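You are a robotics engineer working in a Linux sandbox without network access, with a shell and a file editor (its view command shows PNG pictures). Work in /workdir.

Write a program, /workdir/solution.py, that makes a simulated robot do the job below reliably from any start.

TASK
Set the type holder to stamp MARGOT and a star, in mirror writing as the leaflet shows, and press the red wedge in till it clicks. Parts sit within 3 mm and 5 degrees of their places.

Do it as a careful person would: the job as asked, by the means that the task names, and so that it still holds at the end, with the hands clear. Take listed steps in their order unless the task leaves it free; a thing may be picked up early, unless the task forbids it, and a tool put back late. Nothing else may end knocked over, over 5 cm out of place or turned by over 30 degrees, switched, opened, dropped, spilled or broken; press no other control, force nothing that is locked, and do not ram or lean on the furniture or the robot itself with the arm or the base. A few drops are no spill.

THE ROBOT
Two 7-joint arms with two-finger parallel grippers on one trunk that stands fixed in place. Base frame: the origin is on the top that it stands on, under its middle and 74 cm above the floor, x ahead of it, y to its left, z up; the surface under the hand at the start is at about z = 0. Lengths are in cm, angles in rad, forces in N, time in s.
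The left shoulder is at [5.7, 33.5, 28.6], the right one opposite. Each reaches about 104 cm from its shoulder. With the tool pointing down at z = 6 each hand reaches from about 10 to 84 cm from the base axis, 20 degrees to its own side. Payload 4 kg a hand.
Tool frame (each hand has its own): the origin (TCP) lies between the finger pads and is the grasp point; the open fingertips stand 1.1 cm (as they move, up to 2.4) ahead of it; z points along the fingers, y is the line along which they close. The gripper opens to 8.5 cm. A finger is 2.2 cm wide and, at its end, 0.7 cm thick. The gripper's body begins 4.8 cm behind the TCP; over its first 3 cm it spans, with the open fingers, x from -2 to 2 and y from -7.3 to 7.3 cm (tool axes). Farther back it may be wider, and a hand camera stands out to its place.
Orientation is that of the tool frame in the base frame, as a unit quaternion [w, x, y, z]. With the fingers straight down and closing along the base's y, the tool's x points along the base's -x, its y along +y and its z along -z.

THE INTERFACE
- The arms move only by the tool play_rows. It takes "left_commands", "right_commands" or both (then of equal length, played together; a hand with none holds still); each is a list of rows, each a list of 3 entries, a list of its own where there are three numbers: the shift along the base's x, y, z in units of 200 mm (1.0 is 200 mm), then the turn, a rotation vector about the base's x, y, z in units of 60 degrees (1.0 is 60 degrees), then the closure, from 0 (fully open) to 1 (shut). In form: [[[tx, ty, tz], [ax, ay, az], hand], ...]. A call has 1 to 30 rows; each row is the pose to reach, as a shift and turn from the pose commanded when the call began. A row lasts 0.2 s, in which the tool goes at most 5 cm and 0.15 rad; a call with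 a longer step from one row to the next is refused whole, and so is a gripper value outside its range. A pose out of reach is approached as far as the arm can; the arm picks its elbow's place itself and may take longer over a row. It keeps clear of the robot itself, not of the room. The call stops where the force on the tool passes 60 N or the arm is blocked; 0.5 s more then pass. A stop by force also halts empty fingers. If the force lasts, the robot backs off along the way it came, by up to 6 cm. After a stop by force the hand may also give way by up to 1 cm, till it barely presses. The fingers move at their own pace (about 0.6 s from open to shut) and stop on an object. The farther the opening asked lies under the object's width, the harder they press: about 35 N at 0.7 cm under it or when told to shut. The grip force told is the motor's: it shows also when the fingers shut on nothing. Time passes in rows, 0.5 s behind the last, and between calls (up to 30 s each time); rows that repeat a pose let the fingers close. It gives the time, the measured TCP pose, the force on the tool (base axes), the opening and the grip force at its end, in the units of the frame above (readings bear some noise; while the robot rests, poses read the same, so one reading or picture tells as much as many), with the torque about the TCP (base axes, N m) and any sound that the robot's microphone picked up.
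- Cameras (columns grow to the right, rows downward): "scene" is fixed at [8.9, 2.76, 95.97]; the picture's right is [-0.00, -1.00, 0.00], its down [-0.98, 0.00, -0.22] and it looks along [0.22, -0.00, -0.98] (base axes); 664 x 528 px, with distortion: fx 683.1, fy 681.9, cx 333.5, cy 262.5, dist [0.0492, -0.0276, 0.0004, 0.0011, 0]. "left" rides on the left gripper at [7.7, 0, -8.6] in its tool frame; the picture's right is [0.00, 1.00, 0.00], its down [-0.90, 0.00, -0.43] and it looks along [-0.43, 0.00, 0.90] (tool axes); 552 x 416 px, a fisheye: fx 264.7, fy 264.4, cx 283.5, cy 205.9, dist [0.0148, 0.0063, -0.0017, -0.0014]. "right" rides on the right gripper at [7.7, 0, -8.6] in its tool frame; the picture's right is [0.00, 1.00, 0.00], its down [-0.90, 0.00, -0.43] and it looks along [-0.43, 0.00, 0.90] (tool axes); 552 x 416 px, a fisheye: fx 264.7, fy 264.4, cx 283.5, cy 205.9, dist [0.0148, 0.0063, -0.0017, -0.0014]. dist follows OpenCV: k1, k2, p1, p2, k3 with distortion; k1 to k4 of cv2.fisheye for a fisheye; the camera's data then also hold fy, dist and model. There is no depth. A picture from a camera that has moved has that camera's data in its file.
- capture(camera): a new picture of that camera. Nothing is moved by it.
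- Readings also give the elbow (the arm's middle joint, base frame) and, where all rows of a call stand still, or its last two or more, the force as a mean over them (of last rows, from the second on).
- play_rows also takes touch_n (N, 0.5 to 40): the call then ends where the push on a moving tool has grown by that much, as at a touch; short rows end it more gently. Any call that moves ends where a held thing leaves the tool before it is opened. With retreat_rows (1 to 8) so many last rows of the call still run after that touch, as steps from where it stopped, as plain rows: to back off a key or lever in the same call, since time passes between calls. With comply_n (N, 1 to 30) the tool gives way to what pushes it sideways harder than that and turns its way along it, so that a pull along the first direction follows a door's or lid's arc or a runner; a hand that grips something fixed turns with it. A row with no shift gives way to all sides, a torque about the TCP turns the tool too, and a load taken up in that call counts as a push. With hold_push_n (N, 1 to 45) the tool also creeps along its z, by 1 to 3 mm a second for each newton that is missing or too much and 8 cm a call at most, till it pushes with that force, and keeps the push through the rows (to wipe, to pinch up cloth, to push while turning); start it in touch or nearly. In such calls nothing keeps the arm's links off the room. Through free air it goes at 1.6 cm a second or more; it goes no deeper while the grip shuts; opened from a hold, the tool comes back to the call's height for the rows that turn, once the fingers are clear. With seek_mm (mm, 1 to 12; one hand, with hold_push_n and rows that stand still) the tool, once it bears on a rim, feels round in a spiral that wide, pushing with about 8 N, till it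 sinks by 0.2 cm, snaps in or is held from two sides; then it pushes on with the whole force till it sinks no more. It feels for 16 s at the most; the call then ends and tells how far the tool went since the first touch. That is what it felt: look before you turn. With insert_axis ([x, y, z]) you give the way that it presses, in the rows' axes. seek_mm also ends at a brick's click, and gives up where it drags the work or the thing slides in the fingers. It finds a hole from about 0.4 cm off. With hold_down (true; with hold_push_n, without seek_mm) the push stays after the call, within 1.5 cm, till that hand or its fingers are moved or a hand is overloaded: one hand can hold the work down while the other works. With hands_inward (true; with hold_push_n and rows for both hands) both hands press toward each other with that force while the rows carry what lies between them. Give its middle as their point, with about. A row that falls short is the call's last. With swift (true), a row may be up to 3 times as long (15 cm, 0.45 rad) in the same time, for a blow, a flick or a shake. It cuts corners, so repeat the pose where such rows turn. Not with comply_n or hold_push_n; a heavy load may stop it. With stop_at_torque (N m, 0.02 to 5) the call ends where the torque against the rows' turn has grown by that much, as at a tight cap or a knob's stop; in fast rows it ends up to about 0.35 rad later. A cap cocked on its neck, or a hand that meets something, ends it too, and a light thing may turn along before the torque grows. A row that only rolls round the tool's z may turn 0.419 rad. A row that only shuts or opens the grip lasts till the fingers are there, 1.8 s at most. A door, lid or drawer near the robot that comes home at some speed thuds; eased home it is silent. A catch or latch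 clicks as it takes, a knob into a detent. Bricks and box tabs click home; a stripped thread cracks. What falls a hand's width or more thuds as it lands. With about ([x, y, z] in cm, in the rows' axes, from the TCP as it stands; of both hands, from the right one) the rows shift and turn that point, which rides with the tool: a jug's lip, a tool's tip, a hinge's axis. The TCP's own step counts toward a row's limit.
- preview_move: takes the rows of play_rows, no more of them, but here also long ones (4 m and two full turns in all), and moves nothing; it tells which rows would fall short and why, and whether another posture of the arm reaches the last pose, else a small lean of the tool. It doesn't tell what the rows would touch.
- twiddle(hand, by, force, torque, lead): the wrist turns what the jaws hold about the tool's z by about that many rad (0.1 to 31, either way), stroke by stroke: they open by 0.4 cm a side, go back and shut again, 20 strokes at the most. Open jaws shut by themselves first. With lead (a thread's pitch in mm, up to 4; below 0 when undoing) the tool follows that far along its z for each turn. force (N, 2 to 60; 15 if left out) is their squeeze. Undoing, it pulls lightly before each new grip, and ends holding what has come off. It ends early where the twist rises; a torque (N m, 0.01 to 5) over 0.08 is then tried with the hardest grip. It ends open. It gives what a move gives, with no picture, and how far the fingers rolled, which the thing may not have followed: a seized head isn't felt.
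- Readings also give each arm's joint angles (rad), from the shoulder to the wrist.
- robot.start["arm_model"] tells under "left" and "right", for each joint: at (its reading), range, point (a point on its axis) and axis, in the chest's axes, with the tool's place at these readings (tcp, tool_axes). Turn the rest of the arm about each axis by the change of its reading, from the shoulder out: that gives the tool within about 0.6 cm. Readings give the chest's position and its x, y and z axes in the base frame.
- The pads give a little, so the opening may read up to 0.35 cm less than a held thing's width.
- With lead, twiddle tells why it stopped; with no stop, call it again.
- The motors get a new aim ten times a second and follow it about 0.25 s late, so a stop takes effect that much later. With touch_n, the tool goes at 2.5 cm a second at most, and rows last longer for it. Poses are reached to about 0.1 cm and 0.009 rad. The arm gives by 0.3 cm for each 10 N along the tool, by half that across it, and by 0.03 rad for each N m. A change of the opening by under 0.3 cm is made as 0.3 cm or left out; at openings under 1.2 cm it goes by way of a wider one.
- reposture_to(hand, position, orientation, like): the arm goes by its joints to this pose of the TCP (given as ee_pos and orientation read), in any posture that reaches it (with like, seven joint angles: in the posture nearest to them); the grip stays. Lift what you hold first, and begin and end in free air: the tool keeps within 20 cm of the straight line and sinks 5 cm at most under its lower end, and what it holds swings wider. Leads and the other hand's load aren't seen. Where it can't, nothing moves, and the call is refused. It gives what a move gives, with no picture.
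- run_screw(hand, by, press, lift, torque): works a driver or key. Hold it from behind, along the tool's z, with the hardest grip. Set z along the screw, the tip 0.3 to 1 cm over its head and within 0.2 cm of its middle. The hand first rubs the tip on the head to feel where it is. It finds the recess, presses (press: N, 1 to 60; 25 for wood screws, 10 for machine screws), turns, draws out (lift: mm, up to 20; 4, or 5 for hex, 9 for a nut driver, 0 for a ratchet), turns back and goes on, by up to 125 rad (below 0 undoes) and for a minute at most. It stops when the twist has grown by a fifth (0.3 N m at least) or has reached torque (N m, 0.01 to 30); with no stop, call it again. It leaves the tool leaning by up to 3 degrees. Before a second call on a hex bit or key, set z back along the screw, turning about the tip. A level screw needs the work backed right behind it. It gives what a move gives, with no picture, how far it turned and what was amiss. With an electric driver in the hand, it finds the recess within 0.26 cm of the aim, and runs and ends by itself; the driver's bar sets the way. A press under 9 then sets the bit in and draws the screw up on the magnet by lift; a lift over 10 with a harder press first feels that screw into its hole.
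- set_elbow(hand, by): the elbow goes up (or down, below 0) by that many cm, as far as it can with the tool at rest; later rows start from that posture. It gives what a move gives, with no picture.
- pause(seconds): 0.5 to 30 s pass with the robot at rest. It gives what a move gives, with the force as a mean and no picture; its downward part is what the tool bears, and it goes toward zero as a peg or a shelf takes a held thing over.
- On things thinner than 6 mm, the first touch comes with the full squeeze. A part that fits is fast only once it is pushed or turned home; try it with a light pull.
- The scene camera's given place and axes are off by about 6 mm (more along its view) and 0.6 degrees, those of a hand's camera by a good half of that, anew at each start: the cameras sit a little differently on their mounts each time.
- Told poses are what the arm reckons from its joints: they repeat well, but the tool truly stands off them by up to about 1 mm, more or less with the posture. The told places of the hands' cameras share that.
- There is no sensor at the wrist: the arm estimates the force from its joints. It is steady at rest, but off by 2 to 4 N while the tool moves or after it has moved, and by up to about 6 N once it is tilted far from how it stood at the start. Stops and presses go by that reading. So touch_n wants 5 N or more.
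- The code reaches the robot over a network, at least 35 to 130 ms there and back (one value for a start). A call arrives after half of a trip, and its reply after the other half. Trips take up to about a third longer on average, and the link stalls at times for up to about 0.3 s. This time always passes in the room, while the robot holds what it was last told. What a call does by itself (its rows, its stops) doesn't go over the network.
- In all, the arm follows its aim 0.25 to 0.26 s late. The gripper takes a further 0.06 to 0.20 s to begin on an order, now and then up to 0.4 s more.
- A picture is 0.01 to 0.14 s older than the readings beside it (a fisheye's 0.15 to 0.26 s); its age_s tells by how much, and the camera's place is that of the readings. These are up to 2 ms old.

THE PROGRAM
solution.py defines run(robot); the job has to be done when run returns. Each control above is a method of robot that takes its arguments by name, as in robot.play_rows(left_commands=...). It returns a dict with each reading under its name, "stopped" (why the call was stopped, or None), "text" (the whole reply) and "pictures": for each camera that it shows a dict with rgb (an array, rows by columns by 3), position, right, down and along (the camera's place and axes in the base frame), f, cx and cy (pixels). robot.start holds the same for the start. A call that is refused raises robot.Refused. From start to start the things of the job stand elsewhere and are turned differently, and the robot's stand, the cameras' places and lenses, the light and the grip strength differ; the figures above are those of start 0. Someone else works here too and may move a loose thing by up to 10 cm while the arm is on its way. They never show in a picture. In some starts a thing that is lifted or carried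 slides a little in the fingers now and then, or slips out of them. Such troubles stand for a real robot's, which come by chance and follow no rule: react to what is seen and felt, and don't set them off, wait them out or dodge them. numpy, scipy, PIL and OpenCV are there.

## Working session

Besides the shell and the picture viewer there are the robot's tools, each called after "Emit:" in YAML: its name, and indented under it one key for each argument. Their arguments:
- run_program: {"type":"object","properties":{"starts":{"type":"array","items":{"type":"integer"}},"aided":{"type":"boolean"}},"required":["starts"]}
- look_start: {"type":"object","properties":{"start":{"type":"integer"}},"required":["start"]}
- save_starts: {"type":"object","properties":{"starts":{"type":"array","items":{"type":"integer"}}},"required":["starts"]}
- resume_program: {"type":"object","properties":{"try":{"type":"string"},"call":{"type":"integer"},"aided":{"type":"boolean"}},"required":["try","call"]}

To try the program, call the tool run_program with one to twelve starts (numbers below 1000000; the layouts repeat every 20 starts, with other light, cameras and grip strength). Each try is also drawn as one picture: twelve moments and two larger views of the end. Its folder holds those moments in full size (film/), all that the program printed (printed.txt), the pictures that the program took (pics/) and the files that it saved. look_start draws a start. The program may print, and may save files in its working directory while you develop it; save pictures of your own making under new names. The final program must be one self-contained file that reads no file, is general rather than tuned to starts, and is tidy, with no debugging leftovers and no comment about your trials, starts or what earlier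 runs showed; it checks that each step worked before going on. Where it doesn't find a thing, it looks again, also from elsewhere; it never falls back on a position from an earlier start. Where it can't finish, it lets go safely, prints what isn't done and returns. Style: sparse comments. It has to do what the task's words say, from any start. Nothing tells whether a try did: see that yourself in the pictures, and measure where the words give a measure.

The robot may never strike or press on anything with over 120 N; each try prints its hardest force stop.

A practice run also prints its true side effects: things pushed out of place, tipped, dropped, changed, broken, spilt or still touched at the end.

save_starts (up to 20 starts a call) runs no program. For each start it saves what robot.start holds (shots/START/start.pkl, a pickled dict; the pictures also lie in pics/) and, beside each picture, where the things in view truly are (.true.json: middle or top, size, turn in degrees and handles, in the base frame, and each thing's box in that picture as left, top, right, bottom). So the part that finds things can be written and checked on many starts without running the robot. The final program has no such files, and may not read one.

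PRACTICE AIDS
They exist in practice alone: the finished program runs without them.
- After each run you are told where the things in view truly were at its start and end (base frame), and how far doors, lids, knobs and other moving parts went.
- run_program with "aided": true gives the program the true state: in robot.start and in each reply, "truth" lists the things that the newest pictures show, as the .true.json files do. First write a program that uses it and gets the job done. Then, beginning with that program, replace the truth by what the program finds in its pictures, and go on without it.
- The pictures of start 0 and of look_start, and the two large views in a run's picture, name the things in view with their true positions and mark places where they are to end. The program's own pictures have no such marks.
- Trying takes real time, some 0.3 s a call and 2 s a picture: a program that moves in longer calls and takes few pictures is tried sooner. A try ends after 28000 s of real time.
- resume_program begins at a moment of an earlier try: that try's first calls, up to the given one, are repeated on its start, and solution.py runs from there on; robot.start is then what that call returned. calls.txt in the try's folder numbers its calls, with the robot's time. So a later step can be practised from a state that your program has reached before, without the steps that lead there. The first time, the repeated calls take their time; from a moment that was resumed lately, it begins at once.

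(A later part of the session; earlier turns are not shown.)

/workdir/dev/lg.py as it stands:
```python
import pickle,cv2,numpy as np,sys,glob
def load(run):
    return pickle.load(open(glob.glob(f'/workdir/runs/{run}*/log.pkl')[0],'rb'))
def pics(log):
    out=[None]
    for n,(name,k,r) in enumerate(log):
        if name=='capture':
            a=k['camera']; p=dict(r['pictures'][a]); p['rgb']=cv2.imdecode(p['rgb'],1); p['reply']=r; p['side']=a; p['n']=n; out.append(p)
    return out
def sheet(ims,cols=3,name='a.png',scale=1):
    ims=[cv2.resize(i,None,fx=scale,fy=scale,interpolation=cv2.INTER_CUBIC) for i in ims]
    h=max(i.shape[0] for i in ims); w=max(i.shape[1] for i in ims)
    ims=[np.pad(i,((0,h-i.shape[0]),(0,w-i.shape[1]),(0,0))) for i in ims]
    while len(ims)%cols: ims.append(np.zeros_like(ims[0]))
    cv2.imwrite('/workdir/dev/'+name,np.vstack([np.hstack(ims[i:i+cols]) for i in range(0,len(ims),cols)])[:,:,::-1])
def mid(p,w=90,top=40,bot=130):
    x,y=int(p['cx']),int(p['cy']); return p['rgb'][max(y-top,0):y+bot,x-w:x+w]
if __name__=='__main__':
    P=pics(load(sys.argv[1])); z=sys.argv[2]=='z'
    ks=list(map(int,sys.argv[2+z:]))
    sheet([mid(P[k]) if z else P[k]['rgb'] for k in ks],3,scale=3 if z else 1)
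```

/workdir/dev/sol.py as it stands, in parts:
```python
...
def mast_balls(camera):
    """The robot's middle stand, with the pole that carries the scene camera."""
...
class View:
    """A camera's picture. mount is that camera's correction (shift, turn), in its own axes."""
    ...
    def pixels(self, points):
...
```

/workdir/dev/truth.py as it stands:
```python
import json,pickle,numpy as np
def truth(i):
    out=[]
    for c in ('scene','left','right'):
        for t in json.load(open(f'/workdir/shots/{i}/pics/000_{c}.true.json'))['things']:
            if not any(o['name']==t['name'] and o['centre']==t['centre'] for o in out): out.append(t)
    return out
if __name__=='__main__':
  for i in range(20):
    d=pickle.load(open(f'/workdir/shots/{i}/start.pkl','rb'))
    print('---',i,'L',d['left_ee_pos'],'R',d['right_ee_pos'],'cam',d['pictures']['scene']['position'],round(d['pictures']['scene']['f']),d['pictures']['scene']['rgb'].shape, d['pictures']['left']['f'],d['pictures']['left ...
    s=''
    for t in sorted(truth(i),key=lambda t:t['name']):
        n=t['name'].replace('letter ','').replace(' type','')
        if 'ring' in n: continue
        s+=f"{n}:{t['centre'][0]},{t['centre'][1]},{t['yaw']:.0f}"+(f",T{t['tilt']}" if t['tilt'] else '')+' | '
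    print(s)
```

```bash
cd /workdir/dev; python3 - <<'E'
from lg import *
ims=[]
for i in (14,11,13):
    s=pickle.load(open(f'../shots/{i}/start.pkl','rb')); ims.append(s['pictures']['scene']['rgb']); print(i,s['pictures']['scene']['position'])
sheet(ims,3)
E
ls ../runs/013_start0/film; python3 truth.py | grep -A1 -E -- '--- (14|11|4|9|19|6) '
```

```text
14 [ 0.66 20.44 99.  ]
11 [-15.03  33.7  124.41]
13 [17.75 76.3  35.83]
00_0s.png
01_39s.png
02_86s.png
03_124s.png
04_175s.png
05_245s.png
06_386s.png
07_531s.png
08_689s.png
09_806s.png
10_942s.png
11_1077s.png
--- 4 L [53.78, -7.7, 28.9] R [38.73, -49.31, 26.15] cam [ -4.53 -14.62  98.73] 535 (528, 664, 3) 264.7 (416, 552, 3) fisheye
blank spacer:34.2,-4.8,-162 | blank spacer:22.5,2.0,8 | a:16.9,-39.3,-179 | g:19.0,20.0,-166 | l:33.0,-30.5,-90 | m:44.1,3.8,-125 | o:17.4,-50.2,-75 | r:12.0,-3.9,-177 | t:5.0,-12.9,-83 | locking wedge:4.1,-21.9,53,T90 | name stamp leaflet:48.6,-26.6,-88 | star:26.7,-39.1,-163 | type holder:23.0,-16.9,97 | 
--
--- 6 L [45.67, 5.47, 26.09] R [49.46, -37.13, 27.2] cam [ -6.33 -19.8   97.77] 498 (528, 664, 3) 264.7 (416, 552, 3) fisheye
blank spacer:19.1,4.2,-130 | blank spacer:9.9,-22.0,-21 | a:28.5,-19.2,52 | g:16.4,-0.7,74 | k:11.0,16.5,-90 | l:28.0,-25.5,-90 | m:24.1,-2.3,-93 | o:10.0,-4.8,-53 | r:15.8,11.2,107 | t:25.4,6.0,-8 | locking wedge:23.6,11.4,-33,T90 | name stamp leaflet:45.8,-9.5,-92 | star:18.3,-33.4,-5 | type holder:19.0,-10.9,4 | 
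--
--- 9 L [45.08, 9.02, 26.11] R [46.68, -33.72, 28.26] cam [-8.89 -0.89 80.64] 306 (528, 664, 3) 264.7 (416, 552, 3) fisheye
blank spacer:26.2,7.1,-112 | blank spacer:41.5,-5.5,94 | a:30.4,-1.1,-83 | g:34.4,-6.1,0 | k:26.0,21.5,-90 | l:43.0,-20.5,-90 | m:37.0,1.5,-24 | o:38.5,-14.4,140 | r:24.4,17.1,82 | t:25.5,-8.2,6 | locking wedge:42.2,10.0,146,T90 | name stamp leaflet:56.5,-1.7,-87 | star:23.5,-3.3,111 | type holder:45.3,-35.1,17 | 
--
--- 11 L [38.3, 25.46, 33.18] R [44.16, -12.81, 30.7] cam [-15.03  33.7  124.41] 700 (528, 664, 3) 264.7 (416, 552, 3) fisheye
blank spacer:31.0,24.7,-113 | blank spacer:15.3,-22.8,119 | a:38.5,-11.3,102 | g:4.2,7.2,150 | k:21.0,26.5,-90 | l:38.0,-15.5,-90 | m:36.8,21.0,177 | o:34.0,-23.9,-152 | r:23.7,32.0,-117 | t:24.6,20.5,90 | locking wedge:40.6,10.3,150,T90 | name stamp leaflet:55.8,2.2,-89 | star:24.0,-25.4,104 | type holder:21.5,3.3,135 | 
--
--- 14 L [42.93, 16.52, 31.37] R [49.77, -21.86, 24.98] cam [ 0.66 20.44 99.  ] 607 (528, 664, 3) 264.7 (416, 552, 3) fisheye
blank spacer:21.2,4.6,13 | blank spacer:7.5,-18.0,-69 | a:20.6,-16.2,30 | g:8.3,0.7,173 | k:16.0,26.5,-90 | l:33.0,-15.5,-90 | m:33.9,-8.7,-55 | o:6.4,-13.0,-93 | r:28.2,27.5,-163 | t:36.5,24.9,71 | locking wedge:20.7,-1.7,90,T90 | name stamp leaflet:48.9,0.2,-93 | star:14.0,-2.1,13 | type holder:26.1,-0.9,-90 | 
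--
--- 19 L [54.27, 2.31, 33.82] R [31.52, -33.46, 33.78] cam [ 8.13  1.98 97.88] 486 (528, 664, 3) 264.7 (416, 552, 3) fisheye
blank spacer:34.8,-4.7,38 | blank spacer:41.6,-10.0,64 | a:29.8,1.0,71 | g:38.8,25.3,94 | l:38.0,-15.5,-90 | m:35.8,-9.7,161 | o:24.8,1.0,-4 | r:39.3,5.5,-65 | t:41.6,14.6,-28 | locking wedge:28.2,-21.5,16,T90 | name stamp leaflet:56.0,-0.2,-90 | star:40.7,-27.6,34 | type holder:13.9,-9.7,1 | 
```

View /workdir/dev/a.png

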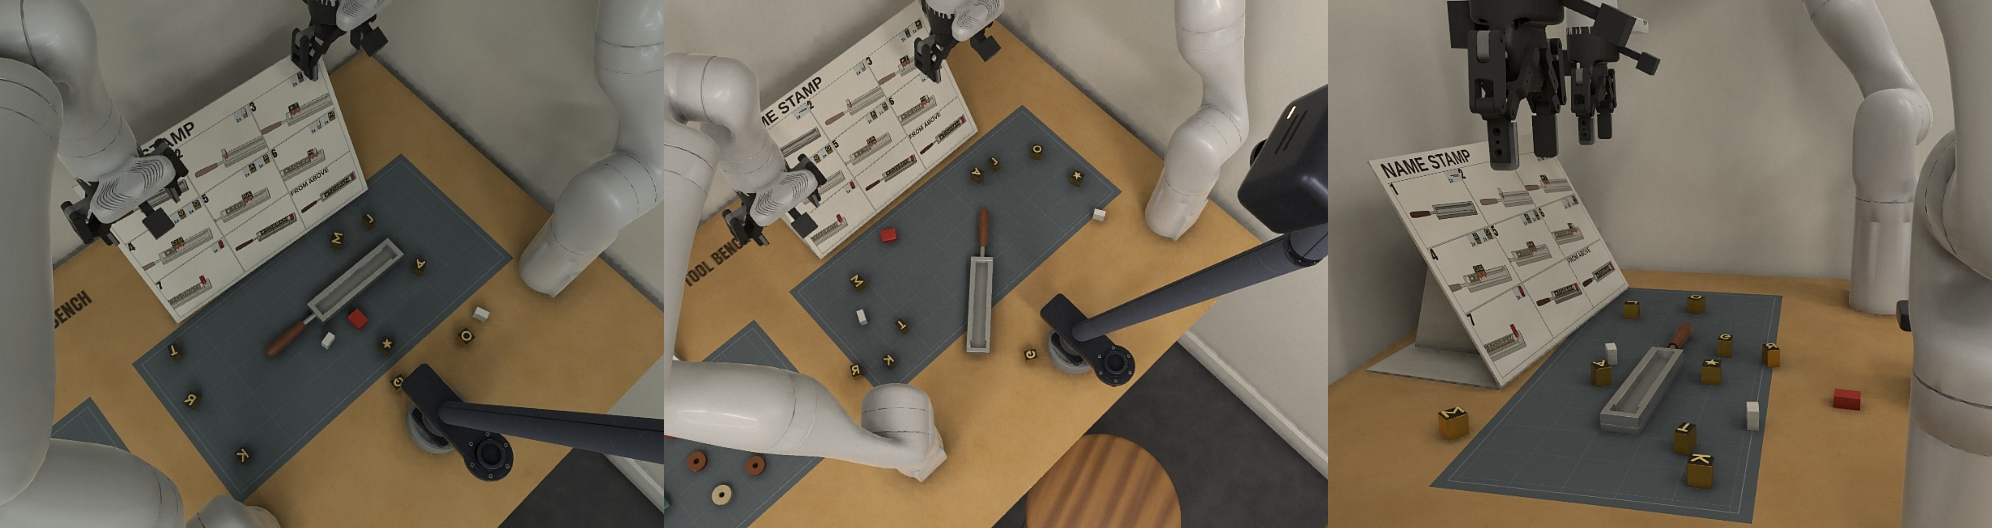

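View /workdir/runs/013_start0/film.png

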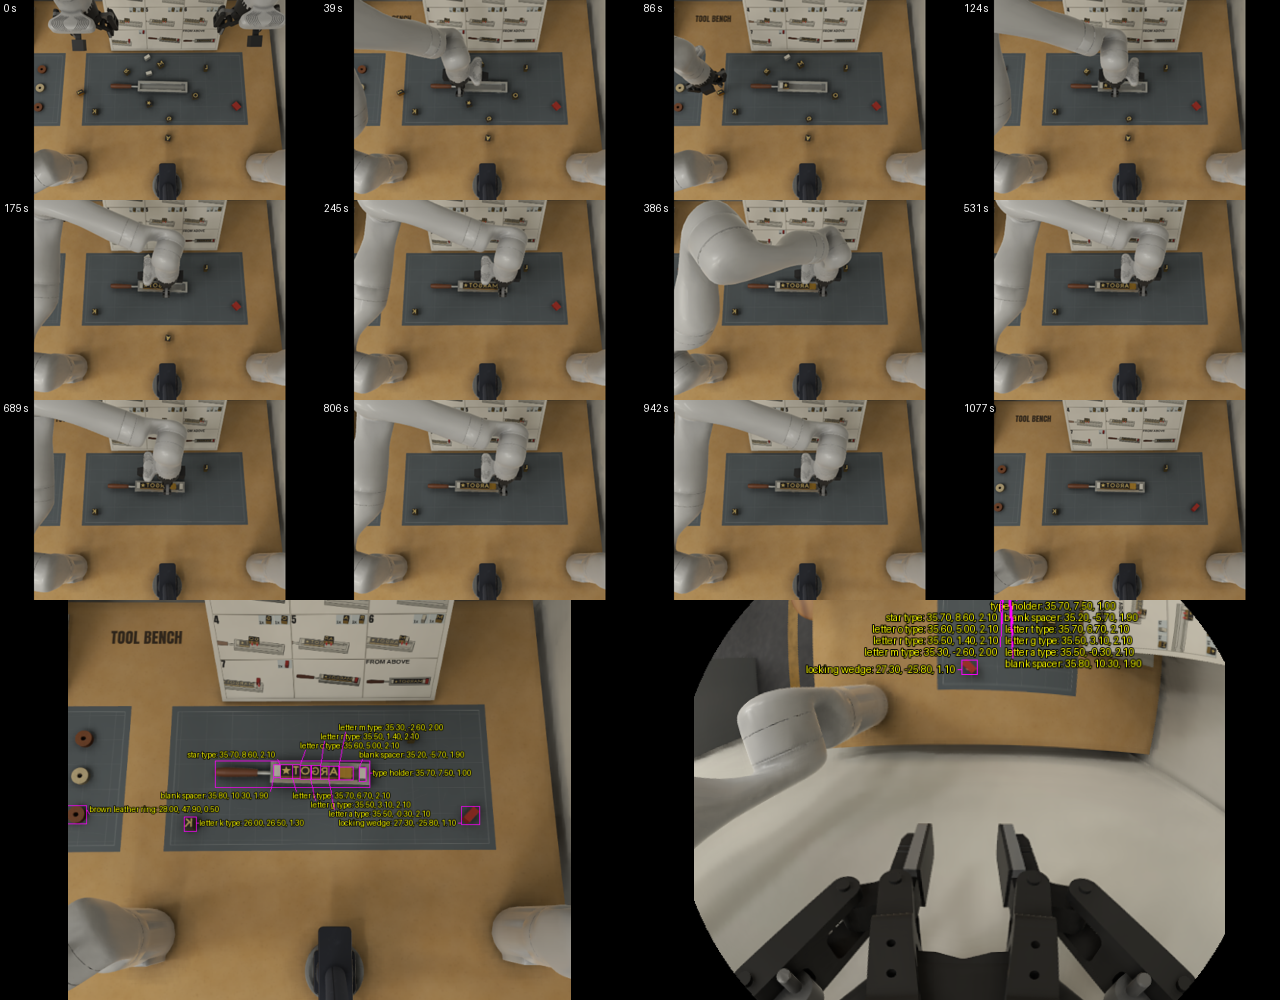

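```bash
cd /workdir/dev; python3 - <<'E'
from lg import *
from sol import *
ims=[]
for i in range(20):
    s=pickle.load(open(f'../shots/{i}/start.pkl','rb')); p=s['pictures']['scene']; im=p['rgb'].copy(); print(i,p['position'],end='; ')
    v=View(p,np.zeros(6),[])
    for B,col in ((mast_balls(p['position']),(255,0,0)),(np.c_[np.linspace([0,0,9.5],[0,0,96],30),np.ones(30)],(0,255,0))):
        for b in B:
            d=(b[:3]-v.told.p)@v.told.R[:,2]
            if d>10:
                u=v.pixels(b[:3][None])[0]
                if abs(u).max()<3000: cv2.circle(im,(int(u[0]),int(u[1])),int(b[3]*p['f']/d),col,1)
    cv2.putText(im,str(i),(5,30),0,1,(255,255,0),2); ims.append(im)
sheet(ims,5,scale=0.6)
E
```

```text
0 [ 8.9   2.76 95.97]; 1 [  3.79 -13.05 100.77]; 2 [10.69 29.95 94.64]; 3 [  3.87   9.34 103.35]; 4 [ -4.53 -14.62  98.73]; 5 [-9.15 35.07 77.96]; 6 [ -6.33 -19.8   97.77]; 7 [ -2.02 -10.8   91.76]; 8 [ -1.     6.95 100.57]; 9 [-8.89 -0.89 80.64]; 10 [ -3.68  15.37 129.47]; 11 [-15.03  33.7  124.41]; 12 [ 2.27 -6.22 94.68]; 13 [17.75 76.3  35.83]; 14 [ 0.66 20.44 99.  ]; 15 [-4.36  5.2  99.09]; 16 [ 8.46 14.77 92.52]; 17 [  9.25 -12.23  95.25]; 18 [-2.25  3.67 93.03]; 19 [ 8.13  1.98 97.88]; 
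```

View /workdir/dev/a.png

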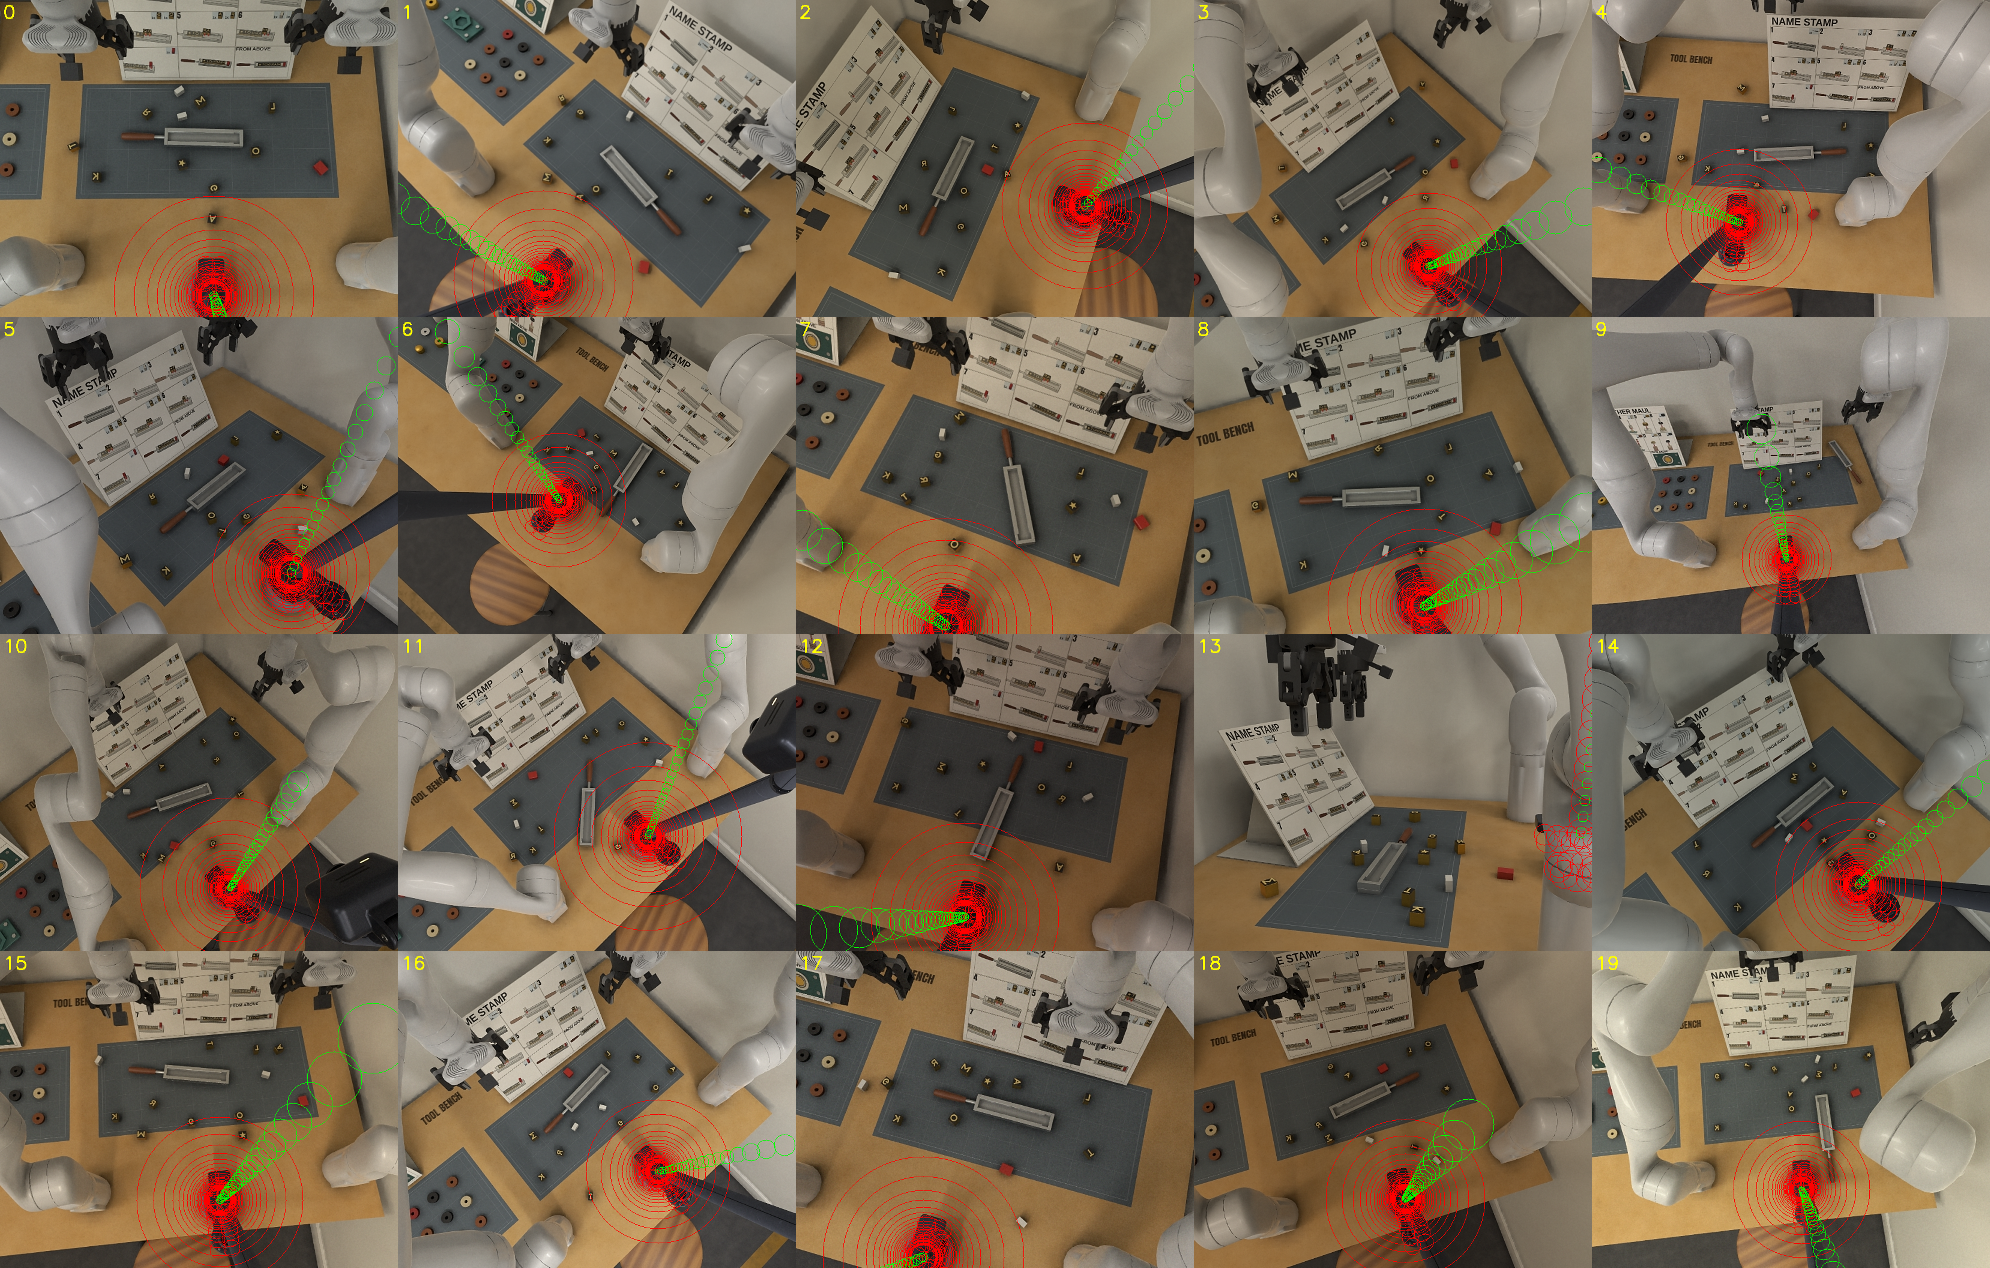

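```bash
cd /workdir/dev; python3 - <<'E'
from lg import *
from sol import *
from scipy.optimize import least_squares
obs={11:[(421,330),(616,248)],14:[(445,412),(660,438)],2:[(657,275)],4:[(30,508)],6:[(3,313)],5:[(658,318)]}
V={i:View(pickle.load(open(f'../shots/{i}/start.pkl','rb'))['pictures']['scene'],np.zeros(6),[]) for i in range(20)}
def line(x): return np.array([x[0],x[1],9.5])+np.linspace(0,75,1500)[:,None]*np.array([x[2],x[3],1])
def res(x): return [np.linalg.norm(V[i].pixels(line(x)).astype(float)-u,axis=1).min() for i in obs for u in obs[i]]
from scipy.optimize import minimize
r=minimize(lambda x:np.sum(np.square(res(x))),[0,0,-.2,0],method='Nelder-Mead',options=dict(initial_simplex=np.array([0,0,-.2,0])+np.vstack([np.zeros(4),np.diag([1,1,.05,.05])]))); print(r.x,np.round(res(r.x),1))
ims=[]
for i in (11,14,2,5,10,16):
    v=V[i]; p=v.picture; im=p['rgb'].copy()
    B=np.vstack([np.c_[line(r.x)[::100],np.full(15,2.0)],mast_balls(p['position'])[33:]])
    for b in B:
        d=(b[:3]-v.told.p)@v.told.R[:,2]; u=v.pixels(b[:3][None])[0]
        cv2.circle(im,(int(u[0]),int(u[1])),int(b[3]*p['f']/d),(255,0,0),1)
    ims.append(im)
sheet(ims,3)
E
```

```text
[ 0.07460972 -0.7716232  -0.22875126  0.03680523] [ 3.1  4.1  3.5 10.5  1.  33.7 33.7 12.4]
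```

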